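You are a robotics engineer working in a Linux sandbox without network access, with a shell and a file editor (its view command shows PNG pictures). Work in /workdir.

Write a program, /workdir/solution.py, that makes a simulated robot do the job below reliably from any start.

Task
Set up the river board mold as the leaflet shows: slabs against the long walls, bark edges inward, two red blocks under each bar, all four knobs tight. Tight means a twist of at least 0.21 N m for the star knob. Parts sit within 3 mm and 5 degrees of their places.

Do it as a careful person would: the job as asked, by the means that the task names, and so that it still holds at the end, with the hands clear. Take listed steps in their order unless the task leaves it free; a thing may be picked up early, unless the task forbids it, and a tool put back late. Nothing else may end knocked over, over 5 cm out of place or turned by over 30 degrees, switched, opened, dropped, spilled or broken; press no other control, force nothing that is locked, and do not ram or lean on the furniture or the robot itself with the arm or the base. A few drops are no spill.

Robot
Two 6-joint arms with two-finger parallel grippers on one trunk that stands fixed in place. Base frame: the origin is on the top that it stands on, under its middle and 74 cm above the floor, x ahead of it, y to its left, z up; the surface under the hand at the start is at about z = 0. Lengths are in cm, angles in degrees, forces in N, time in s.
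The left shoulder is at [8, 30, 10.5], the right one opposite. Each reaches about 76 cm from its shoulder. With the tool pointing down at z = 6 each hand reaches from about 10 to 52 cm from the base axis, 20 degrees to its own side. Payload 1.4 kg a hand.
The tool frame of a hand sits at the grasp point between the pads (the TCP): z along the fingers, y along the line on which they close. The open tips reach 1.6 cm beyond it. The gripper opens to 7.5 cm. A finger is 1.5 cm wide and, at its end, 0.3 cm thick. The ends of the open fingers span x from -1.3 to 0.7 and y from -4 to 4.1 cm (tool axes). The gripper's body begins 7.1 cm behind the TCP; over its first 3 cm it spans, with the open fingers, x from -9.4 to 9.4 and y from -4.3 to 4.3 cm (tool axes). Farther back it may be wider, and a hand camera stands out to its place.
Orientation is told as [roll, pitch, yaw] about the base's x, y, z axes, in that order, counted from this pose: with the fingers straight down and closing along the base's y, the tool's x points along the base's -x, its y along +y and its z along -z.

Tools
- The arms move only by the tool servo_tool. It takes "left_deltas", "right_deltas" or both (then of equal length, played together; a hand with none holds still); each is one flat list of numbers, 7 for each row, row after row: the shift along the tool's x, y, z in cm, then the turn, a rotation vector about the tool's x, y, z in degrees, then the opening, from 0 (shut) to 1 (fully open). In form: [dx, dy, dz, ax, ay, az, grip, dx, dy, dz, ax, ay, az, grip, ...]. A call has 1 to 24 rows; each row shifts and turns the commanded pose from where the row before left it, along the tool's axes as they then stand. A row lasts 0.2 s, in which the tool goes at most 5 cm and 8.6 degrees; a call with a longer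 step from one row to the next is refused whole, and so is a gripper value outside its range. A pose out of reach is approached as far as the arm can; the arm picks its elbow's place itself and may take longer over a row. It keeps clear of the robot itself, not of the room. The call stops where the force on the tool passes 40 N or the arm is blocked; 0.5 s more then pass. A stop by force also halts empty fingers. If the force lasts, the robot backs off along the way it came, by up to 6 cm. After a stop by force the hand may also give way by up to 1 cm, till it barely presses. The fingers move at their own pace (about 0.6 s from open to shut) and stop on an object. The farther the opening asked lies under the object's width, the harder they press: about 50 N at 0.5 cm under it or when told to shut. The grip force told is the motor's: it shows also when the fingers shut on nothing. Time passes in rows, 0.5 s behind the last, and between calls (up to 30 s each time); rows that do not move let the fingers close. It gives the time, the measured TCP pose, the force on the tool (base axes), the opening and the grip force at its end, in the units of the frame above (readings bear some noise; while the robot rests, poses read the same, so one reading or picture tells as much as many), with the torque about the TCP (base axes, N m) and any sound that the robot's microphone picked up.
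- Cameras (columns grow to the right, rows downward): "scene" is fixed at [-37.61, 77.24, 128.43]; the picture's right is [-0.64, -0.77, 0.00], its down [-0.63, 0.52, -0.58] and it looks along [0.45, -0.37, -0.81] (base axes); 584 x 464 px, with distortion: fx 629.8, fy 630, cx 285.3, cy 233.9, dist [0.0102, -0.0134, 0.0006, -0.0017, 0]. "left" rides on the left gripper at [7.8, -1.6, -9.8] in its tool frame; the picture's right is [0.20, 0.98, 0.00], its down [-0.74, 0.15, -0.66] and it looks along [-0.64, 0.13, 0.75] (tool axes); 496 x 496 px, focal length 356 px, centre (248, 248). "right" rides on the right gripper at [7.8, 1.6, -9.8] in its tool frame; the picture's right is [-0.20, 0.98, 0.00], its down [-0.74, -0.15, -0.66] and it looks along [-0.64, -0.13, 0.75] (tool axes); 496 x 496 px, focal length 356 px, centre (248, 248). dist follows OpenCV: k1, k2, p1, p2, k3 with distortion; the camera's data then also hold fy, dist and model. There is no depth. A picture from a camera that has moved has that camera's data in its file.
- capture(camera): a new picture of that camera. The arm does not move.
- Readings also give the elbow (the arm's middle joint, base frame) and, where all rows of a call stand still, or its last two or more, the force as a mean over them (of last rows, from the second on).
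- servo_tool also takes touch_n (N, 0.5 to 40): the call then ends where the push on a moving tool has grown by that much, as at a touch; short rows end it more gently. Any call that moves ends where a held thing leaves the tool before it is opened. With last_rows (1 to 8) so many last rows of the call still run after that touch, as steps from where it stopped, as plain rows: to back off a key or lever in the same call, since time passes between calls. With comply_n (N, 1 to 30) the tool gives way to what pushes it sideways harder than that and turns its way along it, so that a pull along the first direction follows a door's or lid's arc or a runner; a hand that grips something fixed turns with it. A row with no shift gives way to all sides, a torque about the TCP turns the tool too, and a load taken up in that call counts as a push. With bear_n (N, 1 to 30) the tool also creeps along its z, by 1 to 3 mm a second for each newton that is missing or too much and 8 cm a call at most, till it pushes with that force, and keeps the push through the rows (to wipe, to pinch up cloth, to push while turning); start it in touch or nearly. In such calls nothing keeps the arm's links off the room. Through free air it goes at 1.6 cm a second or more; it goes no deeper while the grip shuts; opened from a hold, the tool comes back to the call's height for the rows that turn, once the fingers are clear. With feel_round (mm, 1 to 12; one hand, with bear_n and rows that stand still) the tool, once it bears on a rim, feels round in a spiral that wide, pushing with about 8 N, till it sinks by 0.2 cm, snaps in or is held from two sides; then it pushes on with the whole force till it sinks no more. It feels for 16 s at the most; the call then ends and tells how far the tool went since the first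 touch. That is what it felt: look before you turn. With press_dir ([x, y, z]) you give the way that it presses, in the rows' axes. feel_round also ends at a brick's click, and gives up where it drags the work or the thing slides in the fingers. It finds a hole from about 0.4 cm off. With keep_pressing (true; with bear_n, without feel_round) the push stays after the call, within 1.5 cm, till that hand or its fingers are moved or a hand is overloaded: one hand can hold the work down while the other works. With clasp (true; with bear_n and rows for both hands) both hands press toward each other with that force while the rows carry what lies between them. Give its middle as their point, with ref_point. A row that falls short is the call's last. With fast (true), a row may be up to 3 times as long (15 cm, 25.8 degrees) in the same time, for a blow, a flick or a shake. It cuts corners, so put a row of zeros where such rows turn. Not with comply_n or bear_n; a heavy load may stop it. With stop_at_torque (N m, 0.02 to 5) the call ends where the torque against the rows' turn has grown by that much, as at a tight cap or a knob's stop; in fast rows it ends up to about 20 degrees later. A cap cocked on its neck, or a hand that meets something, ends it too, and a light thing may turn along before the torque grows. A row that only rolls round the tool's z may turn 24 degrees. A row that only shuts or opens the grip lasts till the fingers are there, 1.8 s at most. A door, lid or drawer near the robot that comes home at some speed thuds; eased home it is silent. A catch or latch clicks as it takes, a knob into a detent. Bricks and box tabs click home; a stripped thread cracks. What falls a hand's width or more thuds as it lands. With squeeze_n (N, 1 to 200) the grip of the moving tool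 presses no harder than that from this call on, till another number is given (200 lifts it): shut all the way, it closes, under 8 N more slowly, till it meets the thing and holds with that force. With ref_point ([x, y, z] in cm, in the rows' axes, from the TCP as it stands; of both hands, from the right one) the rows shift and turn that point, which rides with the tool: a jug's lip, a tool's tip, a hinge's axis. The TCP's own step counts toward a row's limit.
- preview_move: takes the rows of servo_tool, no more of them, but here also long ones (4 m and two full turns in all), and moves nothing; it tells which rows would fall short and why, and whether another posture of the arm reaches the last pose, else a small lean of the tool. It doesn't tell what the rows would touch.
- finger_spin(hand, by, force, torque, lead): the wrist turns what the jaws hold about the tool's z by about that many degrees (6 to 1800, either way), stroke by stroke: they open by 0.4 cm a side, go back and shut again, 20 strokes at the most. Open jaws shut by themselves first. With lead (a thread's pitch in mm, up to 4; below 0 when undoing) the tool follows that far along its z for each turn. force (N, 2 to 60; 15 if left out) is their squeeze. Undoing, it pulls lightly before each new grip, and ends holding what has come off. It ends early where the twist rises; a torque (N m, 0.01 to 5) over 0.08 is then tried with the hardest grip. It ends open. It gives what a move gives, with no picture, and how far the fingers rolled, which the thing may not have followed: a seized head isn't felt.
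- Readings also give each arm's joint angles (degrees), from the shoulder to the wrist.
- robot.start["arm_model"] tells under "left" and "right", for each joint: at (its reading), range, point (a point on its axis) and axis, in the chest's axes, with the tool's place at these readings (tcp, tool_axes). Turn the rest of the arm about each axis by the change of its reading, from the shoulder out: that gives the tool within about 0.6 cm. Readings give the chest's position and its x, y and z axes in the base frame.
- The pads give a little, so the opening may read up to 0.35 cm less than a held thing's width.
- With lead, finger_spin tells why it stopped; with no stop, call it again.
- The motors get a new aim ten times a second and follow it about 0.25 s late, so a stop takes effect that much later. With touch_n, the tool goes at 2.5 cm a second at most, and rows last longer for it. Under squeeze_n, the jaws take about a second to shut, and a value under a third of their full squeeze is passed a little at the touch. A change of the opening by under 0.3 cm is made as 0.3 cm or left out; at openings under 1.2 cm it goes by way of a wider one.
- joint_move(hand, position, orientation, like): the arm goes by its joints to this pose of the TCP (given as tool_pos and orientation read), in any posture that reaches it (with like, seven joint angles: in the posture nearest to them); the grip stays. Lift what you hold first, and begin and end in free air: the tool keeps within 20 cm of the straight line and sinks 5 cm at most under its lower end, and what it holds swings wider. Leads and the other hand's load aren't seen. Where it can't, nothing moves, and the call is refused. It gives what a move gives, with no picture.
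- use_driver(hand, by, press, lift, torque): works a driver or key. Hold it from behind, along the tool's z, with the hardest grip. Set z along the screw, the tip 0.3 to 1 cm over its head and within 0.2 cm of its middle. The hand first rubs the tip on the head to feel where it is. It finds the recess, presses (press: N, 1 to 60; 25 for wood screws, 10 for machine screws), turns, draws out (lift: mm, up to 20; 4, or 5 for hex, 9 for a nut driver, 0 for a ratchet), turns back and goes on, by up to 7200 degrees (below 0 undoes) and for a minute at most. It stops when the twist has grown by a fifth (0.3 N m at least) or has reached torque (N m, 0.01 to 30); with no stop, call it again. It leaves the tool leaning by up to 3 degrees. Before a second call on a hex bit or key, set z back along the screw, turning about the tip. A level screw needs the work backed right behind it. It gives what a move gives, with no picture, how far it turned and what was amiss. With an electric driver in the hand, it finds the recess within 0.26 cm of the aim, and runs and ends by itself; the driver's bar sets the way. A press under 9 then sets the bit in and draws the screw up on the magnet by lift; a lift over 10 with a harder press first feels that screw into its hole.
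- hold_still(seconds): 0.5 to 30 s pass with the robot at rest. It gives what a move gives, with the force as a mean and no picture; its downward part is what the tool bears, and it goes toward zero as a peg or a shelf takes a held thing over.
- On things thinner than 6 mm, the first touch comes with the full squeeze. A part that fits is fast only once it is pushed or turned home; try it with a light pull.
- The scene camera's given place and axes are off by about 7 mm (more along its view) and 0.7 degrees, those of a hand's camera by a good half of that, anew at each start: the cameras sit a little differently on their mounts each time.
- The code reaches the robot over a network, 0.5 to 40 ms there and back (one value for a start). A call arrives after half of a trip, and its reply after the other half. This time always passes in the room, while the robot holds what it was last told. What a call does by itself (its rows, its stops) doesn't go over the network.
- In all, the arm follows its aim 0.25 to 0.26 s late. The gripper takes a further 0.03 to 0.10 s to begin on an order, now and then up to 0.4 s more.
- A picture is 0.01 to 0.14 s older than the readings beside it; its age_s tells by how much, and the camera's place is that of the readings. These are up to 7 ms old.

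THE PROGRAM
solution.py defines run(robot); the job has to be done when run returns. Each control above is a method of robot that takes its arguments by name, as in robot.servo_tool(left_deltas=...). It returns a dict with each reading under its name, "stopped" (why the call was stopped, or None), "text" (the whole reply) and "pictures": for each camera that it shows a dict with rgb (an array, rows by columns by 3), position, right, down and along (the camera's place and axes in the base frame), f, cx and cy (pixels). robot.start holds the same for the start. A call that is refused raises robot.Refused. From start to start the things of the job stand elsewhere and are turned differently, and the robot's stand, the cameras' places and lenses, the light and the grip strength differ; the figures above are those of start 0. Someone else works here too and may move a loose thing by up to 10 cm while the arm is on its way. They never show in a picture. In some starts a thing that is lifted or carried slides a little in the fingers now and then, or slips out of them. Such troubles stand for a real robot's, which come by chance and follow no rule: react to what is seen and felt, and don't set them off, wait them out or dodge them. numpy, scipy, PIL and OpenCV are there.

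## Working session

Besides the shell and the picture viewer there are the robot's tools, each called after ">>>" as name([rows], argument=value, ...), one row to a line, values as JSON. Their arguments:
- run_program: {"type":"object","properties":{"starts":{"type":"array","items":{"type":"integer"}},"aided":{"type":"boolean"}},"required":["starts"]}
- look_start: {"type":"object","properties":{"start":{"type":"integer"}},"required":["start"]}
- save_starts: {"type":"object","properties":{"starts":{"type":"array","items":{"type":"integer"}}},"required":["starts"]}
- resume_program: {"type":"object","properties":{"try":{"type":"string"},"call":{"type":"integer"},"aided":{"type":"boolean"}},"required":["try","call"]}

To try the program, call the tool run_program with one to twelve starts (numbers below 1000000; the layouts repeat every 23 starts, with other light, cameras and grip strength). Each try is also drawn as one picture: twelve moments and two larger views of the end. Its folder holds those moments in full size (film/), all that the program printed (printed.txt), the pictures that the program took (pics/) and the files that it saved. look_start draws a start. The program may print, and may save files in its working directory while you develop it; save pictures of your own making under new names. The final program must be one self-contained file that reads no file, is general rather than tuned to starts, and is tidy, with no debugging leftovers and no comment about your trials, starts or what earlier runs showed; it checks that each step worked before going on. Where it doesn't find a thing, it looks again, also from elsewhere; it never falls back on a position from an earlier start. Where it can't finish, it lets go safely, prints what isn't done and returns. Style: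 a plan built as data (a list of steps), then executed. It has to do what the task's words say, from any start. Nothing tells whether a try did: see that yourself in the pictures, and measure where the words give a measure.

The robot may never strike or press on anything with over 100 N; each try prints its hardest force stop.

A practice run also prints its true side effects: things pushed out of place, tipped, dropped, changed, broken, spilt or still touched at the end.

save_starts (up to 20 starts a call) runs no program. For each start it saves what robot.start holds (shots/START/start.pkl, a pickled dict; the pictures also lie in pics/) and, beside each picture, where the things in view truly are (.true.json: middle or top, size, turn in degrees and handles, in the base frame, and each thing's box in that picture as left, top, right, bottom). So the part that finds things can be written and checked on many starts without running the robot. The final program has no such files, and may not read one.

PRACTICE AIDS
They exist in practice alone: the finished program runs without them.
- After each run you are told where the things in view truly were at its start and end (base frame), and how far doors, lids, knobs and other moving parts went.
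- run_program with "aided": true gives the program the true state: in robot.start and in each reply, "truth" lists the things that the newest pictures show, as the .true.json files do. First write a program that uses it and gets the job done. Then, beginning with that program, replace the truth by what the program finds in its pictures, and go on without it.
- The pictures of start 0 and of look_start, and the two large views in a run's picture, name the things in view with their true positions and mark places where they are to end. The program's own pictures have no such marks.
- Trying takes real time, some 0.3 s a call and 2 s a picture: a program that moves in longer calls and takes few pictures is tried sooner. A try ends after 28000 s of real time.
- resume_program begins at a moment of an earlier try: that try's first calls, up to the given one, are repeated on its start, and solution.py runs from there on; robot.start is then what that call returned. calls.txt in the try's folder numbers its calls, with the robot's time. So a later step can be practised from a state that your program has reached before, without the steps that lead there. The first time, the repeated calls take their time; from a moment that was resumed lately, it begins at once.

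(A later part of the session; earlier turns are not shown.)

```bash
cd /workdir; sed -n 36,52p src/p3*.py; cat src/p4*.py src/p5*.py src/p6*.py
```

```text
    def __init__(self, picture, reading):
        self.reading, self.rgb = reading, picture["rgb"]
        self.f, self.centre = picture["f"], np.array([picture["cx"], picture["cy"]]) - 0.5
        axes = np.array([picture["right"], picture["down"], picture["along"]]).T
        self.told = frame(Rotation.from_matrix(axes).as_matrix(), picture["position"])
        self.tone = cv2.GaussianBlur(np.sqrt(self.rgb.astype(np.float32) + 10), (0, 0), 0.6)
        self.clear = np.ones(self.rgb.shape[:2], np.uint8)
        self.colours = colour_masks(self.rgb)

    def project(self, camera, points):
        local = carry(inverse(camera), points)
        return local[..., :2] / np.maximum(local[..., 2:], 0.5) * self.f + self.centre

    def paint(self, image, camera, points, value):
        pixels = np.clip(self.project(camera, points), -3000, 3000)
        cv2.fillConvexPoly(image, cv2.convexHull(np.round(pixels).astype(np.int32)), value)

# ---------------------------------------------------------------- finding the parts and what else stands about

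CELL = 0.35
FLAT = np.r_[0, 0, 0.03, rad(0.1), rad(0.1), 0]


def lying(shift, angle):
    """The spread of the pose of a part that lies flat."""
    return FLAT + [shift, shift, 0, 0, 0, angle]


def stencils(shape, yaw):
    """Weights for the inside of a part's footprint and for a rim round it, in which its ends count more."""
    half = (shape.high - shape.low) / 2
    steps = CELL * np.arange(-int((np.linalg.norm(half) + 2) / CELL), int((np.linalg.norm(half) + 2) / CELL) + 1)
    local = np.abs(np.dstack(np.meshgrid(steps, steps)) @ pose(yaw=yaw)[:2, :2])
    beyond = np.linalg.norm(local, axis=2) - half[1] if shape.round else np.max(local - half, axis=2)
    margin = min(0.6, 0.1 + 0.2 * half[1])
    core = beyond < -margin
    rim = (beyond > margin) * (beyond < margin + 0.8) * (1 + 3 * (local[..., 0] > half[0]) * (not shape.round))
    return core / core.sum(), rim / rim.sum()


def unexplained(world, view, skip=None):
    """The part of a picture that neither the gripper nor a known part takes up."""
    free, camera = view.clear.copy(), world.camera(view)
    for part in world.in_view(view):
        for prism in part.shape.prisms if part is not skip else ():
            corners = [(*corner, z) for corner in prism.outline for z in (prism.bottom, prism.top)]
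            view.paint(free, camera, carry(world.place(part, view.reading), corners), 0)
    return free


def vacant(world, view, part):
    """Whether a picture shows bare table where a part is taken to lie."""
    shape = part.shape
    core = shape.points[(shape.points[:, 2] == shape.height) & (shape.owner == 0)] * [0.7, 0.5, 1]
    pixels = view.project(world.camera(view), carry(world.place(part), core))[None]
    seen = view.sample(view.clear, pixels) > 0
    return seen.mean() > 0.5 and view.sample(view.colours["table"], pixels)[seen].mean() > 0.6


def candidates(world, view, part, centre, radius, least):
    """Poses on the table near a point at which a part's colour fills its outline and the table shows round it."""
    shape, camera = part.shape, world.camera(view)
    steps = np.arange(-radius - shape.high[0] - 2, radius + shape.high[0] + 2, CELL)
    xs, ys = np.meshgrid(centre[0] + steps, centre[1] + steps)
    top, foot = (view.project(camera, np.dstack([xs, ys, 0 * xs + z])) for z in (shape.height, 0.1))
    seen = view.sample(unexplained(world, view, part), top).astype(np.float32)
    table = np.maximum(*(view.sample(view.colours["table"], pixels) for pixels in (top, foot))).astype(np.float32)
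    filled = view.sample(view.colours[part.kind], top) * (1 - table)
    if np.sum(filled * seen) * CELL ** 2 < 0.4 * np.prod(shape.high - shape.low):
        return []
    evidence = seen * (filled - 0.5), seen * (table - 0.5)
    yaws = [0.0] if shape.round else np.linspace(0, np.pi, 45, endpoint=False)
    scores = [sum(cv2.filter2D(image, -1, kernel, borderType=cv2.BORDER_CONSTANT)
                  for image, kernel in zip(evidence, stencils(shape, yaw))) for yaw in yaws]
    best, turned = np.max(scores, axis=0), np.argmax(scores, axis=0)
    best[np.hypot(xs - centre[0], ys - centre[1]) > radius] = 0
    best = cv2.GaussianBlur(best, (3, 3), 0.5)
    found = []
    while len(found) < 4 and best.max() > least:
        at = np.unravel_index(best.argmax(), best.shape)
        found.append(pose(xs[at], ys[at], yaw=yaws[turned[at]]))
        local = carry(inverse(found[-1]), np.dstack([xs, ys, 0 * xs]))
        best[np.all(np.abs(local[..., :2]) < 2 * shape.high, axis=2)] = 0
    return found


def discover(world, view, part, least, centre=None, radius=38.0):
    """Looks for a part all over a picture, or near a point. Tells whether it was found."""
    centre = world.camera(view)[:2, 3] if centre is None else centre
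    turns = {2 * np.pi: (0, np.pi), np.pi / 3: (0, np.pi / 6)}.get(part.shape.period, (0,))
    spread = lying(0.6, rad(10 if part.kind == "knob" else 2.5))
    return any(world.choose(view, part, [T @ pose(yaw=yaw) for yaw in turns], spread, least=0.7)
               for T in candidates(world, view, part, centre, radius, least - 0.25 * (part is world.base)))


class Room:
    """A map of the table: where it is bare, and where things stand that are not of the kit."""

    ORIGIN, SIZE, STEP = np.array([-20.0, -65.0]), (360, 220), 0.5
    LOW, TALL = 2.5, 10.6

    def __init__(self):
        rows, columns = np.indices(self.SIZE)
        self.grid = self.ORIGIN + self.STEP * np.dstack([columns, rows])
        self.bare, self.covered, self.white, self.seen = np.zeros((4, *self.SIZE))
        self.gaps = {}

    def add(self, world, view):
        camera, free = world.camera(view), unexplained(world, view)
        low, high = (view.project(camera, np.dstack([self.grid, np.full(self.SIZE, z)])) for z in (0.0, self.TALL - 0.4))
        near = np.linalg.norm(self.grid - camera[:2, 3], axis=2) < 1.3 * camera[2, 3]
        table, shown = view.sample(view.colours["table"], low), view.sample(cv2.erode(free, None, iterations=3), low)
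        self.bare += near * shown * table
        self.covered += near * shown * (1 - table)
        self.seen += near * view.sample(free, high)
        self.white += near * view.sample(free * view.colours["white"], high)

    def finish(self):
        """Flat things only hide the table. Tall ones, the paint jars and the leaflet, are white at a jar's height."""
        def tidy(mask, width):
            disc = cv2.getStructuringElement(cv2.MORPH_ELLIPSE, (width, width))
            return cv2.morphologyEx(mask.astype(np.uint8), cv2.MORPH_OPEN, disc)

        low = tidy((self.covered > 0) & (self.bare == 0), 5)
        tall = tidy((self.covered >= self.bare) & (self.white > 0.7 * self.seen), 7) * cv2.dilate(low, None, iterations=9)
        self.gaps = {height: self.STEP * (cv2.distanceTransform(1 - mask, cv2.DIST_L2, 5) - 1)
                     for height, mask in ((self.LOW, low), (self.TALL, tall))}

    def cells(self, points):
        columns, rows = np.rint((points[:, :2] - self.ORIGIN) / self.STEP).astype(int).T
        return np.clip(rows, 0, self.SIZE[0] - 1), np.clip(columns, 0, self.SIZE[1] - 1)


# ---------------------------------------------------------------- moving an arm

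ROW_SHIFT, ROW_TURN, ROWS_A_CALL = 3.5, rad(8), 24
DITHER = rad([1.0, 1.5, -1.5, 1.9, 1.9, 2.4])
FADING = (1, -0.9, 0.8, -0.7, 0.6, -0.5, 0.4, -0.3, 0.2, -0.1, 0)


class Trouble(Exception):
    """A step did not go as planned."""


class Arm:
    """One arm. Its aim is the commanded pose, in the terms of the readings; all other poses are true ones."""

    def __init__(self, robot, hand, world):
        self.robot, self.hand, self.world = robot, hand, world
        self.chain = Chain(robot.start, hand)
        self.reading = Reading(robot.start, hand, self.chain)
        self.aim, self.opening, self.held = self.reading.tool, FULLY_OPEN, None

    def tool(self):
        return self.world.tool(self.reading)

    def truly(self, q):
        T, points, axes = self.chain.forward(q)
        return self.world.arm_error(self.hand, points, axes, self.world.x) @ T

    def reckon(self, T):
        """What is read when the tool is at T: the pose, the joint angles and the room that they leave."""
        read, (q, room) = T, self.chain.solve(T)
        for _ in range(2 if room > -0.3 else 0):
            error = self.world.arm_error(self.hand, *self.chain.forward(q)[1:], self.world.x)
            read = inverse(error) @ T @ inverse(pose(*self.world.x[self.world.glance]))
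            q, room = self.chain.solve(read, q)
        return read, q, room

    def lifted(self, q, height):
        """A posture with the hand higher: straight up as far as it reaches, then by tipping the whole arm back."""
        T = self.chain.forward(q)[0]
        for share in (1, 0.66, 0.33):
            higher, room = self.chain.solve(raised(T, share * height), q)
            if room > rad(2) and higher[2] > rad(8):
                break
        else:
            higher, share = q, 0
        return higher - [0, min(0.5, (1 - share) * height / np.linalg.norm(T[:2, 3] - self.chain.foot)), 0, 0, 0, 0]

    def note(self, reply):
        self.reading = Reading(reply, self.hand, self.chain)
        if reply["stopped"]:
            self.aim = self.reading.tool
        return reply["stopped"]

    def play(self, aims, pace=ROW_SHIFT, **options):
        """Leads the aim through these poses, and returns why it was stopped, if it was."""
        poses = [self.aim]
        for aim in aims:
            last = poses[-1]
            distance, angle = apart(last, aim)
            count = int(max(distance / pace, angle / ROW_TURN)) + 1
            poses += [blend(last, aim, (i + 1) / count) for i in range(count)]
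        for first in range(0, len(poses) - 1, ROWS_A_CALL):
            chunk, rows = poses[first:first + ROWS_A_CALL + 1], []
            for before, after in zip(chunk, chunk[1:]):
                step = inverse(before) @ after
                rows += [*step[:3, 3], *np.degrees(turn_vector(step[:3, :3])), self.opening / FULLY_OPEN]
            self.aim = chunk[-1]
            stop = self.note(self.robot.servo_tool(**{self.hand + "_deltas": [float(v) for v in rows]}, **options))
            if stop:
                return stop
        return None

    def joint_path(self, postures):
        """Postures in short steps, from that of the aim through the given ones."""
        path = [self.chain.solve(self.aim, self.reading.q)[0]]
        for q in postures:
            last = path[-1]
            count = int(np.max(np.abs(q - last) / rad([4, 3.5, 4, 6, 6, 6.5]))) + 1
            path += [last + (q - last) * (i + 1) / count for i in range(count)]
        return path

    def go(self, aims, pace=ROW_SHIFT):
        stop = self.play(aims, pace)
        if stop:
            raise Trouble(f"the {self.hand} arm was stopped: {stop}")

    def swing(self, postures):
        self.go([self.chain.forward(q)[0] for q in self.joint_path(postures)[1:]])

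    def lift(self, height):
        self.swing([self.lifted(self.joint_path([])[0], height)])

    def glide(self, T, pace=1.5):
        """Takes the tool to a pose along a straight line."""
        self.go([self.reckon(T)[0]], pace)

    def shaken(self, aims, sizes):
        """The aims with a to and fro of all joints laid over them, which frees the joints from their friction."""
        q = self.chain.solve(aims[0], self.reading.q)[0]
        back = inverse(self.chain.forward(q)[0])
        return [aim @ back @ self.chain.forward(q + size * DITHER)[0] for aim, size in zip(aims, sizes)]

    def settle(self, T, within=0.2, tries=2):
        """Brings the tool to rest at a pose in free air, till the readings agree with it."""
        wanted = self.reckon(T)[0]
        for again in range(tries):
            self.go([wanted] + self.shaken([wanted] * len(FADING), FADING), 1.5)
            distance, angle = apart(wanted, self.reading.tool)
            print('   settle %s %s' % (10*(self.reading.tool-wanted)[:3,3], np.degrees(turn_vector(self.reading.tool[:3,:3]@wanted[:3,:3].T))))  #DEV
            self.aim = blend(self.aim, self.reading.tool, 0.7 if again else 1)
            if distance + 6 * angle < within:
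                break

    def grip(self, opening):
        self.opening = opening
        self.go([self.aim])

    def picture(self):
        view = View(self.robot.capture(camera=self.hand)["pictures"][self.hand], self.reading)
        self.world.open(view)
        return view


# ---------------------------------------------------------------- choosing grasps, stopovers and paths

# The robot's own camera pole and the feet of its arms: x, y, radius, height.
POSTS = ((0, 0, 5.0, 80), (6, 30, 4.8, 13.5), (6, -30, 4.8, 13.5))
PITCHES = rad([0, -12, -22, -30, -36])
HOVER = 0.5

# A way to take a part: the tool's pose in the part's frame before and after the fingers shut, and their opening.
Take = namedtuple("Take", "arm approach grasp opening")


def alike(part, T):
    """The poses that are as good as T, by the part's symmetry."""
    return [T @ pose(yaw=yaw) for yaw in np.arange(0, 2 * np.pi - 0.01, part.shape.period or np.pi / 6)]


def grasps(part, pitch):
    handling = HANDLING[part.kind]
    height = handling.tip + 0.55 * np.cos(pitch) + 0.6 * abs(np.sin(pitch))
    spins = np.arange(0, 2 * np.pi - 0.01, min(np.pi, part.shape.period or np.pi / 6))
    return [pose(*handling.middle, height, 0, pitch, spin) @ DOWN @ pose(z=0.55 - FINGER_TIP) for spin in spins]


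def rolled(part, grasp, roll):
    """A grasp tipped about a thin part's length. The part tips with it as the fingers shut."""
    pivot = HANDLING[part.kind].tip + 1.0
    return pose(z=pivot + 1.2 * abs(np.sin(roll)), roll=roll) @ pose(z=-pivot) @ grasp


class Planner:
    """Judges poses and paths against the arms' reach and against all that stands on the table."""

    def __init__(self, world, room, arms):
        self.world, self.room, self.arms = world, room, arms

    def clearance(self, points, radii=0.0, skip=None):
        """The least gap between these balls and anything but the table and the part to be skipped."""
        z, cells = points[:, 2], self.room.cells(points)
        columns = [(gaps[cells], height) for height, gaps in self.room.gaps.items()]
        columns += [(np.hypot(points[:, 0] - x, points[:, 1] - y) - radius, height) for x, y, radius, height in POSTS]
        gaps = [np.maximum(beside, z - height) for beside, height in columns]
        for part in self.world.parts:
            if part.known and part is not skip and not isinstance(part.parent, str):
                local = carry(inverse(self.world.place(part)), points)
                if np.hypot(local[:, 0], local[:, 1]).min() < part.shape.high[0] + 9:
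                    gaps += [np.maximum(low - local, local - high).max(axis=1) for low, high in part.shape.blocks]
        return np.min(np.array(gaps) - radii)

    def hand_clearance(self, arm, T, opening, skip=None):
        points, radii = gripper_balls(arm.hand, round(opening, 1))
        return self.clearance(carry(T, points), radii, skip)

    def ease(self, arm, T, opening, part):
        """How freely the hand can be at T and lift from there: 2 at best, 0 if it cannot."""
        _, q, room = arm.reckon(T)
        if room < rad(2) or q[2] < rad(10):
            return 0
        gap = min(self.hand_clearance(arm, at, opening, part) for at in (raised(T, 0.5), arm.truly(arm.lifted(q, 3))))
        spare = arm.chain.limits[5, 1] - abs(q[5])
        return (gap > 0.2) * (min(gap / 1.5, 1) + min(room / rad(7), spare / rad(20), 1))

    def take_ease(self, arm, part, T):
        """The ease of taking a part with the tool at T, and the opening for it."""
        width = HANDLING[part.kind].width
        return max((self.ease(arm, T, opening, part) * worth, opening)
                   for opening, worth in ((min(width + 3.0, FULLY_OPEN), 1.0), (width + 1.6, 0.75)))

    def seat_ease(self, part, grasp, seat):
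        """The ease of bringing a part so held down onto its seat, and the best of the like poses there."""
        handling, arm = HANDLING[part.kind], self.arms["left"]
        best = (0, seat)
        for goal in alike(part, seat):
            T = self.world.place(self.world.base) @ goal @ grasp
            if arm.reckon(raised(T, handling.ledges[0] + HOVER + 0.2))[2] > rad(1.5):
                best = max(best, (self.ease(arm, T, handling.width + 0.6, part), goal), key=lambda option: option[0])
        return best

    def stroke(self, part, seat):
        """The longest turn that the hand can give a knob on this seat: the tool's first pose over it, and the angle."""
        arm, centre = self.arms["left"], self.world.place(self.world.base) @ seat
        yaws = arm.chain.bearing(centre[:2, 3]) - heading(centre) + rad(np.arange(120, -121, -15))
        tools = [pose(z=0.3, yaw=yaw) @ grasps(part, 0)[0] for yaw in yaws]
        eases = np.array([self.ease(arm, centre @ T, FULLY_OPEN, part) for T in tools])
        eases *= [arm.reckon(raised(centre @ T, HANDLING["knob"].ledges[0] + HOVER))[2] > rad(1.5) for T in tools]
        for steps in (12, 8, 4):
            ease, first = max((eases[i:i + steps + 1].min(), i) for i in range(len(tools) - steps))
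            if ease:
                return tools[first], rad(15 * steps)
        raise Trouble("the hand has no room to turn a knob")

    def stopovers(self, part, now):
        """Free places on the table in easy reach of the left arm, the nearest to a pose first."""
        foot = self.arms["left"].chain.foot
        yaws = [0.0] if part.shape.round else heading(now) + np.arange(12) * np.pi / 6
        spots = [pose(*(foot + radius * np.array([np.cos(bearing), np.sin(bearing)])), yaw=yaw)
                 for radius in (25, 29, 33, 37, 41) for bearing in rad(np.arange(-84, 91, 6)) for yaw in yaws]
        spots.sort(key=lambda T: np.dot(apart(T, now), (1, 6)) + 0.6 * abs(np.linalg.norm(T[:2, 3] - foot) - 33))
        points = part.shape.points[part.shape.points[:, 2] == part.shape.height][::2] * [1, 1, 0]
        for T in spots:
            outline = carry(T, points)
            known = self.room.bare[self.room.cells(outline)] > 0
            if known.mean() > 0.8 and self.clearance(outline, skip=part) > (3.0 if part.shape.round else 2.0):
                yield T

    def takes(self, part):
        """The ways to take a part from where it lies, the best first."""
        now, found = self.world.place(part), []
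        for rolls in ([0], rad([-12, 12]), rad([-22, 22])) if part.kind == "end wall" else ([0],):
            for roll, pitch, arm in itertools.product(rolls, PITCHES, self.arms.values()):
                for grasp in grasps(part, pitch):
                    approach = rolled(part, grasp, roll)
                    ease, opening = self.take_ease(arm, part, now @ approach)
                    found += [(ease + 2 * pitch, Take(arm, approach, grasp, opening))] if ease else []
            if found:
                break
        return [take for _, take in sorted(found, key=lambda option: -option[0])]

    def route(self, part, seats):
        """The next carry of a part: a take, and either the number of one of these seats or a stopover on the table."""
        left, takes = self.arms["left"], self.takes(part)
        steepest = np.cos(rad(5 if part.kind == "knob" else 25))
        for take in takes:
            if take.arm is left and -take.grasp[2, 2] > steepest:
                ease, index = max((self.seat_ease(part, take.grasp, seat)[0], i) for i, seat in enumerate(seats))
                if ease:
                    return take, index, None
        finals = [grasp for grasp in grasps(part, 0) if any(self.seat_ease(part, grasp, seat)[0] for seat in seats)]
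        for wanted in (1.6, 0.01) if takes and finals else ():
            for spot in self.stopovers(part, self.world.place(part)):
                if any(self.take_ease(left, part, spot @ grasp)[0] > wanted for grasp in finals):
                    for take, goal in itertools.product(takes[:3], alike(part, spot)):
                        if self.ease(take.arm, goal @ take.grasp, take.opening, part) > wanted:
                            return take, None, goal
        raise Trouble(f"no way to carry the {part.kind} was found")

    def path(self, arm, goal):
        """The postures through which an arm gets to the goal posture with room round its hand and load."""
        points, radii = gripper_balls(arm.hand, round(arm.opening, 1))
        if arm.held:
            load = carry(DOWN @ pose(*self.world.x[arm.held.slot]), arm.held.shape.points[::3])
            points, radii = np.r_[points, load], np.r_[radii, np.zeros(len(load))]
        options, ends = [], (arm.joint_path([])[0], goal)
        heights = [arm.truly(q)[2, 3] for q in ends]
        for level in [h for h in (0, 9, 11, 13, 15.5, 18, 21, 25, 30) if h == 0 or h > min(heights)]:
            postures = [arm.lifted(q, max(0, level - height)) for q, height in zip(ends, heights)] + [goal]
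            clouds = [carry(arm.truly(q), points) for q in arm.joint_path(postures)]
            gaps = np.array([min(self.clearance(cloud, radii), np.min(cloud[:, 2] - radii) - 2.5) for cloud in clouds])
            ramps = [gaps[end] + 0.25 * np.array([np.abs(cloud - clouds[end]).max() for cloud in clouds]) for end in (0, -1)]
            shortfall = np.max(np.minimum(2.2, np.minimum(*ramps)) - gaps)
            if shortfall < 0.3:
                return postures
            options.append((shortfall, postures))
        return min(options, key=lambda option: option[0])[1]
```

```bash
cd /workdir; cat src/p7*.py
```

```text
# ---------------------------------------------------------------- the work

KIT = ["base"] + ["long wall"] * 2 + ["walnut slab", "maple slab"] + ["end wall", "bar"] * 2 + ["block", "knob"] * 4


def vantage(swing, reach, side):
    """A posture from which a hand's camera looks steeply down, to the inner (1) or outer (-1) side of its arm."""
    shoulder, elbow, wrist, tilt = {"near": (-28, 102, 82, 22), "middle": (-10, 88, 81, 22), "far": (10, 66, 78, 27)}[reach]
    return rad([swing, shoulder, elbow, wrist, 90 - side * tilt, side * 104])


VANTAGES = {
    "left": [vantage(0, "near", -1), vantage(-20, "near", -1), vantage(-55, "middle", -1), vantage(-60, "far", -1),
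             vantage(-40, "far", -1), vantage(-70, "far", 1), vantage(-90, "near", 1), vantage(-45, "near", 1),
             vantage(5, "middle", 1)],
    "right": [vantage(40, "middle", 1), vantage(45, "near", 1), vantage(15, "near", 1), vantage(-15, "near", 1),
              vantage(20, "middle", 1), vantage(45, "middle", -1)]}
PARKED = {"left": vantage(-25, "near", 1), "right": vantage(-30, "near", -1)}

STILL = np.r_[0.03, 0.03, 0, 0, 0, rad(0.1)]
IN_HAND = np.r_[0.3, 0.1, 0.3, rad([1.5, 2.5, 1.5])]
SLIDES = (0.25 * IN_HAND, IN_HAND, IN_HAND * [3, 1, 3, 1, 4, 1])
SEATED = np.r_[0.12, 0.12, 0.12, rad([0.7, 0.7, 1.0])]
SWEEP = 1.1
SLAB_GAP = 1.35
KNOB_TORQUE, TWIST_STEP, THREAD = 0.3, rad(7.5), 6 * 2 * np.pi


class Workshop:
    """The two arms, what is known of the table, and the skills that the plan calls on."""

    def __init__(self, robot):
        self.robot, self.world, self.room = robot, World(KIT), Room()
        self.arms = {hand: Arm(robot, hand, self.world) for hand in ("left", "right")}
        self.left = self.arms["left"]
        self.planner = Planner(self.world, self.room, self.arms)

    # ---- looking

    def survey(self):
        """Finds the errors of arms and cameras, the parts, and what else stands on the table."""
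        world, views = self.world, []
        for hand, arm in self.arms.items():
            world.match_fingers(View(self.robot.start["pictures"][hand], arm.reading))
            arm.swing([arm.lifted(arm.reading.q, 6), PARKED[hand] if hand == "right" else VANTAGES[hand][0]])
        for hand, arm in self.arms.items():
            for q in VANTAGES[hand]:
                arm.swing([q])
                views.append(arm.picture())
            arm.swing([PARKED[hand]])
        prior = world.P.copy()
        for view in views:
            self.read(view, least=0.8)
        world.P = prior
        for part in world.parts:
            world.loosen(part.slot, lying(2.0, rad(6)))
        for view in views:
            self.read(view, least=0.62)
            self.room.add(world, view)
        self.room.finish()
        print('survey',sum(p.known for p in world.parts),np.degrees(world.x[:6]))  #DEV

    def read(self, view, least):
        """Sets a picture right by the parts that are known, and looks for the others in it."""
        world = self.world
        world.open(view)
        known = world.in_view(view)
        share = world.match(view, known) if known else None
        absent = set()
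        for part in world.parts if share is None or share > 0.45 else ():
            if part.known and part.parent is None and vacant(world, view, part):
                part.known = False
            if not part.known and part.kind not in absent and not discover(world, view, part, least):
                absent.add(part.kind)

    def seek(self, part):
        """Looks for a part from above, first where it was last and then all over the table."""
        world, last = self.world, self.world.place(part)[:2, 3]
        part.known = False
        looks = [(arm, q + [shift, 0, 0, 0, 0, 0], shift) for shift in (0, rad(-11))
                 for hand, arm in self.arms.items() for q in VANTAGES[hand]]
        looks.sort(key=lambda look: np.linalg.norm(look[0].truly(look[1])[:2, 3] - last) - 200 * look[2])
        for arm, q, _ in looks:
            self.travel(arm, q)
            view = arm.picture()
            if discover(world, view, part, 0.62):
                return
        raise Trouble(f"the {part.kind} was not found")

    def sight_loose(self, arm, part):
        """Looks at a part that lies on the table."""
        world, view = self.world, arm.picture()
        if not (world.follow(view, [part], [lying(0.5, rad(2.5))], 0.7)
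                or discover(world, view, part, 0.62, world.place(part)[:2, 3], 13)):
            self.seek(part)

    def sight_held(self, arm, view, spreads=SLIDES):
        """Measures how the part sits in the fingers."""
        part = arm.held
        if abs(arm.reading.opening - HANDLING[part.kind].width) > 0.75:
            raise Trouble(f"the {part.kind} is not in the fingers")
        if not self.world.follow(view, [part], spreads, 0.65):
            raise Trouble(f"the {part.kind} does not show in the fingers")
        print('   held',np.r_[self.world.x[part.slot[:3]],np.degrees(self.world.x[part.slot[3:]])],arm.reading.opening)  #DEV

    def sight_mold(self, view):
        """Sets the picture right by the base and what is seated on it."""
        world = self.world
        parts = [world.base] + [part for part in world.parts if part.known and part.parent is world.base]
        if world.follow(view, parts, [STILL, lying(0.4, rad(1.5))], 0.55) is False:
            raise Trouble("the mold is not where it was")

    # ---- carrying

    def remoteness(self, part):
        """How far a part lies from the left arm."""
        return np.linalg.norm(self.world.place(part)[:2, 3] - self.left.chain.foot) if part.known else np.inf

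    def park(self, but=None):
        for arm in self.arms.values():
            if arm is not but and np.abs(arm.reading.q - PARKED[arm.hand]).max() > 0.1:
                arm.swing(self.planner.path(arm, PARKED[arm.hand]))

    def travel(self, arm, q):
        """Takes an arm to a posture, with the other one out of its way."""
        self.park(but=arm)
        arm.swing(self.planner.path(arm, q))

    def travel_over(self, arm, T, height):
        _, q, room = arm.reckon(T)
        if room < 0:
            raise Trouble(f"the {arm.hand} arm does not reach")
        self.travel(arm, arm.lifted(q, height))

    def grasp_of(self, arm):
        """The tool's pose in the frame of the part that it holds."""
        return inverse(DOWN @ pose(*self.world.x[arm.held.slot]))

    def pick(self, part, take):
        """Takes a part. Tells whether it did: not if it was moved meanwhile, or slid in the fingers."""
        world, arm = self.world, take.arm
        planned, height = world.place(part), part.shape.height + 1.3
        arm.opening = take.opening
        self.travel_over(arm, planned @ take.approach, height)
        here, on_table = arm.reading, part.parent is None
        self.sight_loose(arm, part)
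        now = world.place(part)
        if part.shape.round:
            now = min(alike(part, now), key=lambda T: apart(T, planned)[1])
        distance, angle = apart(now, planned)
        print(' pick',part.kind,arm.hand,numbers(now)[[0,1,5]],'moved %.2f %.1f'%(distance,np.degrees(angle)))  #DEV
        T = now @ take.approach
        if arm.reading is not here or distance > 1.5 or angle > rad(15) or arm.reckon(T)[2] < rad(0.5):
            return False
        q = arm.reckon(T)[1]
        arm.swing([arm.lifted(q, height), arm.lifted(q, 0.6)])
        arm.settle(T)
        arm.grip(0)
        arm.held = part
        world.put(part, arm.hand, DOWN @ inverse(take.grasp), IN_HAND)
        arm.lift(2.5)
        self.sight_held(arm, arm.picture())
        slid = inverse(take.grasp) @ self.grasp_of(arm)
        if on_table and (abs(slid[2, 3]) > 0.7 or slid[2, 2] < np.cos(rad(12))):
            print('SLID',part.kind,numbers(slid))  #DEV
            self.set_down(arm, now, take.opening)
        return arm.held is part

    def let_go(self, arm, opening, parent, T, spread):
        """Opens the fingers on a part that rests at T."""
        part, arm.held = arm.held, None
        self.world.put(part, parent, T, spread)
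        arm.aim = blend(arm.aim, arm.reading.tool, 0.5)
        arm.grip(opening)

    def set_down(self, arm, goal, opening):
        """Puts the held part on the table."""
        part, T = arm.held, goal @ self.grasp_of(arm)
        if apart(T, arm.tool())[0] > 3:
            self.travel_over(arm, T, 2.0)
            arm.settle(raised(T, 0.8), tries=1)
        arm.glide(raised(T, -0.5), pace=0.3)
        x, y, *_, yaw = numbers(self.world.place(part, arm.reading))
        print(' set down',numbers(self.world.place(part, arm.reading)))  #DEV
        self.let_go(arm, opening, None, pose(x, y, yaw=yaw), lying(0.2, rad(1.5)))
        arm.lift(part.shape.height + 1.5)

    def unload(self, arm):
        """Puts what a hand holds on a free place of the table. If the hand is empty, its part counts as lost."""
        part, world = arm.held, self.world
        arm.grip(0)
        if arm.reading.opening < 0.5:
            world.put(part, None, pose(*arm.tool()[:2, 3]), FLAT)
            arm.held, part.known = None, False
            return
        arm.lift(3.0)
        opening = min(arm.reading.opening + 2.5, FULLY_OPEN)
        for spot in self.planner.stopovers(part, world.place(part, arm.reading)):
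            for grasp in grasps(part, min(0, world.x[part.slot[4]])):
                if self.planner.ease(arm, spot @ grasp, opening, part) > 1:
                    world.put(part, arm.hand, DOWN @ inverse(grasp), IN_HAND)
                    return self.set_down(arm, spot, opening)
        raise Trouble(f"no place for the {part.kind} was found")

    def recover(self):
        """Empties both hands and draws them up."""
        for arm in self.arms.values():
            for _ in range(3):
                try:
                    if arm.held:
                        self.unload(arm)
                    if arm.tool()[2, 3] < 16:
                        arm.grip(min(arm.reading.opening + 1.2, FULLY_OPEN) if arm.opening == 0 else arm.opening)
                        arm.lift(6.0)
                    break
                except Trouble as trouble:
                    print("While clearing a hand:", trouble)

    def fetch(self, part, seats):
        """Gets a part into the left hand, held so that it can go on one of these seats. Returns its number."""
        for _ in range(7):
            if not part.known:
                self.seek(part)
            take, seat, stopover = self.planner.route(part, seats)
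            if self.pick(part, take):
                if seat is not None:
                    return seat
                self.set_down(take.arm, stopover, take.opening)
        raise Trouble(f"the {part.kind} could not be taken")

    # ---- seating

    def tool_for(self, goal):
        """Where the tool has to be for the held part to be at this pose in the mold."""
        return self.world.place(self.world.base) @ goal @ self.grasp_of(self.left)

    def offset(self, part, goal):
        """How far a part is off a pose in the mold: the shift of its middle, and the worst miss of its two ends."""
        world = self.world
        T = inverse(world.place(world.base) @ goal) @ world.place(part, self.left.reading)
        ends = np.array([[-1, 0, 0], [1, 0, 0]]) * min(part.shape.high[0], STUD_Y) * (not part.shape.round)
        return T[:3, 3], np.abs(carry(T, ends) - ends).max(axis=0)

    def look_down(self):
        view = self.left.picture()
        self.sight_held(self.left, view)
        self.sight_mold(view)

    def align(self, goal, within):
        """Brings the held part to a pose over the mold, by its pictures."""
        arm = self.left
        for _ in range(3):
            arm.settle(self.tool_for(goal), within=0.15)
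            self.look_down()
            shift, miss = self.offset(arm.held, goal)
            print('  align',10*shift,10*miss)  #DEV
            if miss[:2].max() < within:
                return

    def sink(self, goal, height):
        """Lowers the held part to a height over its seat with trembling joints. Returns the height that it gets to."""
        arm = self.left
        start, end = arm.aim, arm.reckon(self.tool_for(raised(goal, height)))[0]
        count = max(5, int(apart(start, end)[0] / 0.4))
        aims = [blend(start, end, (i + 1) / count) for i in range(count)] + [end] * 3
        rows = np.arange(len(aims))
        arm.go(arm.shaken(aims, 0.6 * (-1) ** rows * np.minimum(1, rows[::-1] / 4)))
        shift, miss = self.offset(arm.held, goal)
        print('  sink %.2f'%height,10*shift,10*miss,arm.reading.force)  #DEV
        return shift[2]

    def sweep(self, goal, height, angle):
        """Drags the held part crosswise over what it has caught on, with a light push, so that it can drop past."""
        arm = self.left
        strokes = [(0, 0), (0, 1), (0, -1), (0, 0), (1, 0), (-1, 0), (0, 0)]
        spots = [goal @ pose(*pose(yaw=angle)[:2, :2] @ stroke * SWEEP, height - 0.65) for stroke in strokes]
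        arm.go([arm.reckon(self.tool_for(spot))[0] for spot in spots], pace=0.28)
        print('  sweep',10*self.offset(arm.held, goal)[0])  #DEV

    def insert(self, goal):
        """Leads the held part past its ledges and onto its seat. It never leans on one by more than a few newtons."""
        ledges = HANDLING[self.left.held.kind].ledges
        height, angles = ledges[0] + HOVER, list(rad([0, 45, 180, 225, 90, 135, 270, 315]))
        self.align(raised(goal, height), within=0.08)
        while angles:
            ledge = next((ledge for ledge in ledges if ledge < height + 0.7), 0)
            before, height = height, self.sink(goal, max(min(height, ledge) - 0.9, -0.55))
            if height < 0.3 or height < 0.45 and ledge == 0:
                return
            if height > before - 0.3:
                self.align(raised(goal, height + HOVER), within=0.12)
                self.sweep(goal, height, angles.pop(0))
        raise Trouble(f"the {self.left.held.kind} does not go in")

    def bring(self, part, seat):
        """Carries the held part to well over its seat, and returns the pose that it is to take there."""
        arm, entry = self.left, HANDLING[part.kind].ledges[0]
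        ease, goal = self.planner.seat_ease(part, self.grasp_of(arm), seat)
        if not ease:
            raise Trouble(f"the {part.kind} cannot be seated as it is held")
        self.travel_over(arm, self.tool_for(raised(goal, entry + HOVER)), 1.5)
        self.look_down()
        return goal

    def release(self, goal):
        """Lets go of a seated part, as widely as there is room, and draws the fingers up."""
        arm, part = self.left, self.left.held
        openings = np.minimum(arm.reading.opening + np.array([3.4, 2.4, 1.5, 0.7]), FULLY_OPEN)
        roomy = (o for o in openings if self.planner.hand_clearance(arm, raised(arm.tool(), 0.5), o, part) > 0.4)
        self.let_go(arm, next(roomy, openings[-1]), self.world.base, goal, SEATED)
        arm.lift(max(3.0, HANDLING[part.kind].ledges[0] + 0.5))

    def fit(self, part, seat):
        """Lowers a wall, slab or bar onto its seat."""
        goal = self.bring(part, seat)
        self.insert(goal)
        self.release(goal)

    def lay_block(self, part, seat):
        """Stands a block on its slab. While it touches the slab, a picture tells exactly where it is."""
        arm, world = self.left, self.world
        goal = self.bring(part, seat)
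        for _ in range(4):
            arm.settle(self.tool_for(raised(goal, HOVER)), within=0.15)
            self.sink(goal, -0.55)
            view = arm.picture()
            self.sight_mold(view)
            world.loosen(part.slot, IN_HAND)
            world.constrain(lambda x: (inverse(world.place(world.base, None, x) @ goal) @ world.place(part, arm.reading, x))[2, 3],
                            np.r_[part.slot, world.base.slot, world.slots["left"], world.glance], 0.02)
            self.sight_held(arm, view, [0 * IN_HAND, IN_HAND])
            print('  touch',10*self.offset(part, goal)[0],TRU(self,part,goal))  #DEV
            if np.linalg.norm(self.offset(part, goal)[0][:2]) < 0.12:
                break
        self.release(goal)

    # ---- checking

    def inspect(self, part, seat):
        """Looks at a part in the mold. Returns how far it is off its seat, like offset."""
        arm, world = self.left, self.world
        goal = min(alike(part, seat), key=lambda T: apart(T, pose(*world.x[part.slot]))[1])
        if apart(arm.tool(), world.place(part))[0] > 12:
            grasp = max(grasps(part, 0), key=lambda grasp: arm.reckon(world.place(part) @ grasp)[2])
            self.travel_over(arm, world.place(part) @ grasp, 4.0)
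        arm.opening = FULLY_OPEN
        arm.lift(2.0)
        view = arm.picture()
        part.known = False
        self.sight_mold(view)
        flat = part.kind == "block" or "slab" in part.kind
        world.put(part, world.base, goal, 0)
        if not world.follow(view, [part], [lying(0.2, rad(1.5)), lying(0.7, rad(4))] if flat else [SEATED, 4 * SEATED], 0.6):
            part.known, part.seat = False, None
            raise Trouble(f"the {part.kind} does not show at its place")
        shift, miss = self.offset(part, goal)
        print(' INSPECT',part.kind,10*shift,10*miss,TRU(self,part,goal))  #DEV
        return shift, miss

    def check(self, part, seat):
        """Makes sure that a part sits right. If it does not, it is to be taken and seated again."""
        shift, miss = self.inspect(part, seat)
        if np.linalg.norm(shift[:2]) > (0.2 if part.kind == "block" else 0.3) or miss[2] > 0.35:
            part.seat = None
            raise Trouble(f"the {part.kind} is off its place")

    def push_home(self, part, seat):
        """Pushes a slab by its bark edge against the long wall."""
        arm, world, handling = self.left, self.world, HANDLING[part.kind]
        home = seat @ pose(y=SLAB_GAP)
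        bark = world.place(world.base) @ home @ pose(handling.middle[0], SLAB_BACK - handling.width - 0.4, 0.6 + FINGER_TIP)
        spin = max((DOWN, pose(yaw=np.pi) @ DOWN), key=lambda T: arm.reckon(bark @ T)[2] - apart(bark @ T, arm.tool())[1])
        start = bark @ pose(y=-SLAB_GAP - 0.6) @ spin
        arm.opening = 0
        self.travel_over(arm, start, 3.5)
        arm.settle(raised(start, 1.8), tries=1)
        arm.glide(raised(start, -0.2), pace=0.6)
        arm.glide(bark @ pose(y=1.3) @ spin, pace=0.3)
        print('  push',numbers(inverse(bark)@arm.tool())[:3],arm.reading.force)  #DEV
        arm.glide(bark @ pose(y=-0.8) @ spin, pace=0.6)
        arm.lift(3.5)
        world.put(part, world.base, home, SEATED)
        if self.inspect(part, home)[0][1] < -0.15:
            raise Trouble(f"the {part.kind} does not lie against the wall")

    # ---- screwing

    def twist(self, stud, tool, angle, step):
        """Turns the tool clockwise about a stud. Returns the angle that it got through, and whether the twist stopped it."""
        arm, before = self.left, heading(self.left.reading.tool)
        aims = [arm.reckon(stud @ pose(yaw=-yaw) @ tool)[0] for yaw in np.arange(step, angle + 1e-6, step)]
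        stop = arm.play(aims, stop_at_torque=KNOB_TORQUE)
        turned = wrap(before - heading(arm.reading.tool) - np.pi / 2) + np.pi / 2
        print('  twist %.0f'%np.degrees(turned),10*(inverse(stud)@arm.tool())[:3,3],arm.reading.force,arm.reading.opening,stop)  #DEV
        return turned, bool(stop) and "torque" in stop

    def start_thread(self, part, seat):
        """Sets the held knob on its stud and turns it till it withstands a light pull."""
        arm, world, entry = self.left, self.world, HANDLING[part.kind].ledges[0]
        tool, angle = self.planner.stroke(part, seat)
        for way in rad([0, 45, 180, 225, 90, 135]):
            goal = seat @ pose(yaw=heading(tool) - heading(self.grasp_of(arm)))
            self.travel_over(arm, self.tool_for(raised(goal, entry + HOVER)), 0.5)
            self.look_down()
            self.align(raised(goal, entry + HOVER), within=0.07)
            arm.glide(self.tool_for(raised(goal, 0.5)), pace=0.2)
            if self.offset(part, goal)[0][2] > entry - 0.4:
                self.sweep(goal, entry - 0.2, way)
            arm.glide(self.tool_for(raised(goal, 0.2)), pace=0.2)
            print('  on stud',10*self.offset(part, goal)[0])  #DEV
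            if np.linalg.norm(self.offset(part, goal)[0][:2]) < 0.5:
                part.turned, _ = self.twist(world.place(world.base) @ goal, raised(self.grasp_of(arm), 0.2), angle, TWIST_STEP)
                low = arm.tool()
                arm.play([arm.reckon(raised(low, 1.8))[0]], pace=0.3)
                print('  pull',10*(arm.tool()-low)[:3,3],arm.reading.force)  #DEV
                if arm.tool()[2, 3] - low[2, 3] < 0.6:
                    arm.play([arm.reckon(low)[0]])
                    return self.let_go(arm, FULLY_OPEN, world.base, seat, SEATED)
            arm.lift(1.5)
        raise Trouble("the knob does not take to its thread")

    def regrip(self, stud, tool):
        """Opens the fingers round a knob, turns back and takes the knob again."""
        arm = self.left
        arm.grip(FULLY_OPEN)
        if apart(arm.tool(), stud @ tool)[0] > 1.5:
            self.travel_over(arm, stud @ tool, 3.0)
            self.sight_mold(arm.picture())
        back = wrap(heading(stud @ tool) - heading(arm.tool()) - np.pi / 2) + np.pi / 2
        yaws = np.linspace(back, 0, int(abs(back) / TWIST_STEP) + 1, endpoint=False)[1:]
        arm.go([arm.reckon(stud @ pose(z=0.6, yaw=-yaw) @ tool)[0] for yaw in yaws])
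        arm.settle(stud @ tool, within=0.4)
        arm.grip(0)
        if abs(arm.reading.opening - HANDLING["knob"].width) > 0.6:
            raise Trouble("the fingers have missed the knob")

    def tighten(self, part, seat):
        """Runs a knob down, stroke by stroke, till the twist has stopped the hand twice in a row."""
        arm, world = self.left, self.world
        tool, angle = self.planner.stroke(part, seat)
        while part.turned < 2 * THREAD:
            stud = world.place(world.base) @ seat
            self.regrip(stud, tool)
            turned, stopped = self.twist(stud, tool, angle, TWIST_STEP)
            part.turned += turned
            if stopped and self.twist(stud, pose(yaw=-turned) @ tool, rad(16), rad(2))[1]:
                break
        else:
            raise Trouble("the knob does not get tight")
        print(' TIGHT %.0f'%np.degrees(part.turned))  #DEV
        goal = seat @ pose(yaw=heading(inverse(stud) @ arm.tool() @ DOWN))
        world.put(part, world.base, goal, SEATED)
        arm.grip(FULLY_OPEN)
        arm.lift(3.0)
        if part.turned < 0.8 * THREAD and self.inspect(part, goal)[0][2] > 0.3:
            raise Trouble("the knob is stuck above its bar")
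```

```bash
cd /workdir; cat src/p8*.py; cat x6.py; cat lg.sh; cat tab.py; cat rp.py; cat dev.py; cat t22.py
```

```text
# ---------------------------------------------------------------- the plan

# A step seats parts of these kinds: one skill gets a held part onto a seat, the other finishes and checks it.
Step = namedtuple("Step", "name kinds seats place finish")
ACROSS = np.pi / 2
TRIES = 5

PLAN = [
    Step("long walls over the studs", ["long wall"],
         [pose(yaw=side) @ pose(0, STUD_Y, PLATE_TOP) for side in (0, np.pi)], Workshop.fit, Workshop.check),
    Step("end walls in the slots", ["end wall"],
         [pose(x, 0, PLATE_TOP, yaw=ACROSS) for x in (-SLOT_X, SLOT_X)], Workshop.fit, Workshop.check),
    Step("slabs against the long walls", ["walnut slab", "maple slab"],
         [pose(yaw=side) @ pose(0, WALL_FACE - SLAB_BACK - SLAB_GAP, PLATE_TOP) for side in (0, np.pi)],
         Workshop.fit, Workshop.push_home),
    Step("blocks on the slabs", ["block"],
         [pose(x, y, SLAB_TOP) for x in (-STUD_X, STUD_X) for y in (-BLOCK_Y, BLOCK_Y)], Workshop.lay_block, Workshop.check),
    Step("bars over the studs", ["bar"],
         [pose(x, 0, WALL_TOP, yaw=ACROSS) for x in (-STUD_X, STUD_X)], Workshop.fit, Workshop.check),
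    Step("knobs tight", ["knob"],
         [pose(x, y, BAR_TOP) for x in (-STUD_X, STUD_X) for y in (-STUD_Y, STUD_Y)], Workshop.start_thread, Workshop.tighten),
]


def carry_out(shop, step):
    """Seats the parts of one step, the nearest first, and tries again after a trouble. Tells whether all sit."""
    parts = [part for part in shop.world.parts if part.kind in step.kinds]
    failures = dict.fromkeys(parts, 0)
    while not all(part.done for part in parts):
        checkpoint(shop)  #DEV
        part = min((part for part in parts if not part.done), key=lambda part: (failures[part], shop.remoteness(part)))
        if failures[part] == TRIES:
            return False
        try:
            if part.seat is None:
                free = [i for i in range(len(step.seats)) if all(other.seat != i for other in parts)]
                index = free[shop.fetch(part, [step.seats[i] for i in free])]
                step.place(shop, part, step.seats[index])
                part.seat = index
            step.finish(shop, part, step.seats[part.seat])
            part.done = True
        except (Trouble, shop.robot.Refused) as trouble:
            print(f"Trouble with the {part.kind}: {trouble}")
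            failures[part] += 1
            checkpoint(shop,'trouble')  #DEV
            shop.recover()
    return True


def run(robot):
    np.set_printoptions(precision=2,suppress=True,linewidth=200)  #DEV
    shop, steps = Workshop(robot), list(PLAN)
    try:
        shop.survey()
        while steps and carry_out(shop, steps[0]):
            steps.pop(0)
        shop.park()
    except (Trouble, robot.Refused) as trouble:
        print("Trouble:", trouble)
        shop.recover()
    print("Not done: " + "; ".join(step.name for step in steps) if steps else "The mold is set up.")
    FINAL(shop)  #DEV
def run(robot):
    np.set_printoptions(precision=1,suppress=True,linewidth=200)
    self=Workshop(robot);arm=self.left;C=arm.chain;R=np.random.default_rng(0)
    Q=lambda T:C.solve(T,arm.reading.q)[0]
    res={}
    for P in ((22,36,14),(40,26,14),(33,20,14)):
        T=pose(*P,yaw=.8)@DOWN;q0=C.solve(T)[0];arm.swing([q0])
        for rep in range(3):
          for mode in ((.3,.1,1),(.45,.1,1),(.4,.2,1),(.4,.1,.5),'dither'):
            W=pose(*R.normal(size=3)*.5)@T;E=[]
            for k in range(7 if mode!='dither' else 2):
                if mode=='dither': arm.settle(W,tries=1)
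                else:
                    q=Q(arm.reading.tool);miss=Q(W)-q
                    lead=(miss*(mode[2] if k else 1))+rad(mode[0])*np.clip(miss/rad(mode[1]),-1,1)
                    arm.go([arm.reading.tool@inverse(C.forward(q)[0])@C.forward(q+lead)[0]])
                E.append(10*np.linalg.norm((arm.reading.tool-W)[:3,3]))
            res.setdefault(mode,[]).append(E)
    for m,E in res.items(): E=np.array(E);print(m,np.sqrt((E**2).mean(0)),np.minimum.accumulate(E,axis=1).max(0),np.mean(E<1,axis=0))
#!/bin/sh
# lg.sh RUN : condensed log
grep -v 'follow\|settle\|\[pic\|^  File\|^    [~a-z^]' runs/$1*/full.txt | awk '!/^   held/ || prev ~ /^ pick/ {print} {prev=$0}' | cut -c1-${2:-110}
import sys,glob,re,numpy as np
np.set_printoptions(precision=1,suppress=True,linewidth=200)
num=lambda s:np.array([float(v) for v in re.findall(r'-?\d+\.?\d*(?:e-?\d+)?',s)])
for kind in sys.argv[2:]:
    print('==',kind)
    for f in sorted(glob.glob(f'runs/{sys.argv[1]}_*/full.txt'),key=lambda f:int(f.split('start')[1].split('/')[0])):
        out=[]
        for l in open(f):
            if l.startswith(' INSPECT') and kind in l:
                v=num(l);out.append('%4.1f %4.1f %4.1f'%tuple(v[:3])+(' |%4.1f %4.1f'%tuple(v[6:8]) if len(v)>6 else ''))
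        print('%6s'%f.split('/')[1][9:],' ;  '.join(out))
"""usage: rp.py RUN i j k : overlays of pictures i j k (numbers among the captures) using the logged estimate"""
from dev import *
import zlib
def shots(run):
    L=load(run);st=unpack(L[0][2]);out=[]
    f=glob.glob(f'/workdir/runs/{run}*/views.pkl')[-1]
    return L,pickle.load(open(f,'rb'))
def build(L,snap):
    i,hand,x,P,parts,rd=snap
    W=World(KIT);W.x=x;W.P=P.astype(float)
    for p,(a,k) in zip(W.parts,parts): p.parent=W.parts[a] if isinstance(a,int) else a;p.known=k
    r=Reading.__new__(Reading);vars(r).update(rd)
    v=View(unpack(L[i][2])['pictures'][hand],r);x0=W.x.copy();P0=W.P.copy();W.open(v);W.x=x0;W.P=P0
    return W,v
if __name__=='__main__':
    L,S=shots(sys.argv[1]);print(len(S),[(k,s[0]) for k,s in enumerate(S)] if len(sys.argv)<3 else '')
    ims=[];ks=[int(a) for a in sys.argv[2:]]
    for k in ks: W,v=build(L,S[k]);ims.append(overlay(W,v))
    if ims: sheet(ims,'view/a.png',cols=min(3,len(ims)),size=992 if len(ims)==1 else 800 if len(ims)==2 else 620,labels=ks)
import sys,pickle,glob,time,json
import numpy as np
np.set_printoptions(precision=2,suppress=True,linewidth=220)
_src=''.join(open(f).read() for f in sorted(glob.glob('/workdir/src/p*.py')))
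open('/tmp/allsrc.py','w').write(_src)
exec(compile(_src,'/tmp/allsrc.py','exec'))
from sheet import sheet
def overlay(W,view,parts=None,s=2):
    im=cv2.resize(view.rgb,None,fx=s,fy=s,interpolation=cv2.INTER_CUBIC)
    m=cv2.resize(view.clear,None,fx=s,fy=s)==0; im[m]=(im[m]*0.8+[0,0,40]).astype('uint8')
    parts=parts if parts is not None else W.in_view(view)
    if parts:
        S=W.sight(view,parts)
        if len(S.pixels):
            st,off=view.edges(S,4)
            ok=((st>0.25)&(np.abs(off)<1.3)).any(1)
            for p,o in zip(S.pixels,ok): cv2.circle(im,tuple(int(v*16) for v in (p+0.5)*s-0.5),12*s//2+4,(0,255,0) if o else (255,0,255),-1,cv2.LINE_AA,4)
    return im
def truth_pose(t):
    n=t['name'];x,y,z=t['centre'];a=rad(t['yaw'])
    k={'mold base':'base','long white wall':'long wall','yellow end wall':'end wall','clamp bar':'bar','dark walnut slab':'walnut slab','pale maple slab':'maple slab','red block':'block','star knob':'knob'}.get(n)
    if k in('end wall','bar'): a+=np.pi/2
    if k=='knob': a+=np.pi/6
    return k,pose(x,y,t['foot_top_z'][0],0,0,a)

def unpack(r):
    if isinstance(r,dict) and r.get('pictures'): r=dict(r,pictures={k:dict(p,rgb=cv2.imdecode(p['rgb'],1)) for k,p in r['pictures'].items()})
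    return r
def load(run): return pickle.load(open(glob.glob(f'/workdir/runs/{run}*/log.pkl')[-1],'rb'))
class EndOfLog(BaseException): pass
class Replay:
    class Refused(Exception): pass
    def __init__(s,run,strict=True): s.log=load(run);s.start=unpack(s.log[0][2]);s.i=0;s.strict=strict
    def __getattr__(s,name):
        def f(**k):
            s.i+=1
            if s.i>=len(s.log) or s.log[s.i][0]!=name: raise EndOfLog(f'{s.i} {name}')
            r=s.log[s.i][2]
            if isinstance(r,str): raise s.Refused(r)
            return unpack(r)
        return f
def views_of(run):
    L=load(run);st=unpack(L[0][2]);K={h:Chain(st,h) for h in('left','right')};last=st;V=[]
    for n,k,r in L[1:]:
        if n=='capture':
            h=k['camera'];V.append(View(unpack(r)['pictures'][h],Reading(last,h,K[h]) if h in K else None))
        elif isinstance(r,dict) and 'left_tool_pos' in r: last=r
    return st,V
def truths(s):
    T={}
    for f in glob.glob(f'/workdir/shots/{s%23}/pics/*.true.json'):
        for t in json.load(open(f))['things']: T[(t['name'],tuple(t['centre']))]=t
    return [a for a in map(truth_pose,T.values()) if a[0]]
def checkpoint(*a): pass
def TRU(*a): return ''
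def FINAL(*a): pass
from dev import *
import zlib
def offline(run,n):
    g=dict(globals());g['RESUME']=None;src=open('wrap.py').read();exec(src[src.index('_BASE=[0]'):src.index('if RESUME:')].replace('_pk','pickle'),g)
    return g['restore'](None,open(glob.glob(f'/workdir/runs/{run}*/state_{n}.pkl')[-1],'rb').read())
if __name__=='__main__':
    S=offline('015_start3',237);W=S.world;P=S.planner;part=W.parts[4];print(part.kind,numbers(W.place(part)),numbers(W.place(W.base)))
    print(len(P.takes(part)))
    for seat in PLAN[2].seats:
        for g in grasps(part,0):
            T=W.place(W.base)@seat@g;_,q,room=S.left.reckon(T)
            print(P.seat_ease(part,g,seat)[0],np.degrees(q),P.hand_clearance(S.left,T,3.67+.6,part))
```

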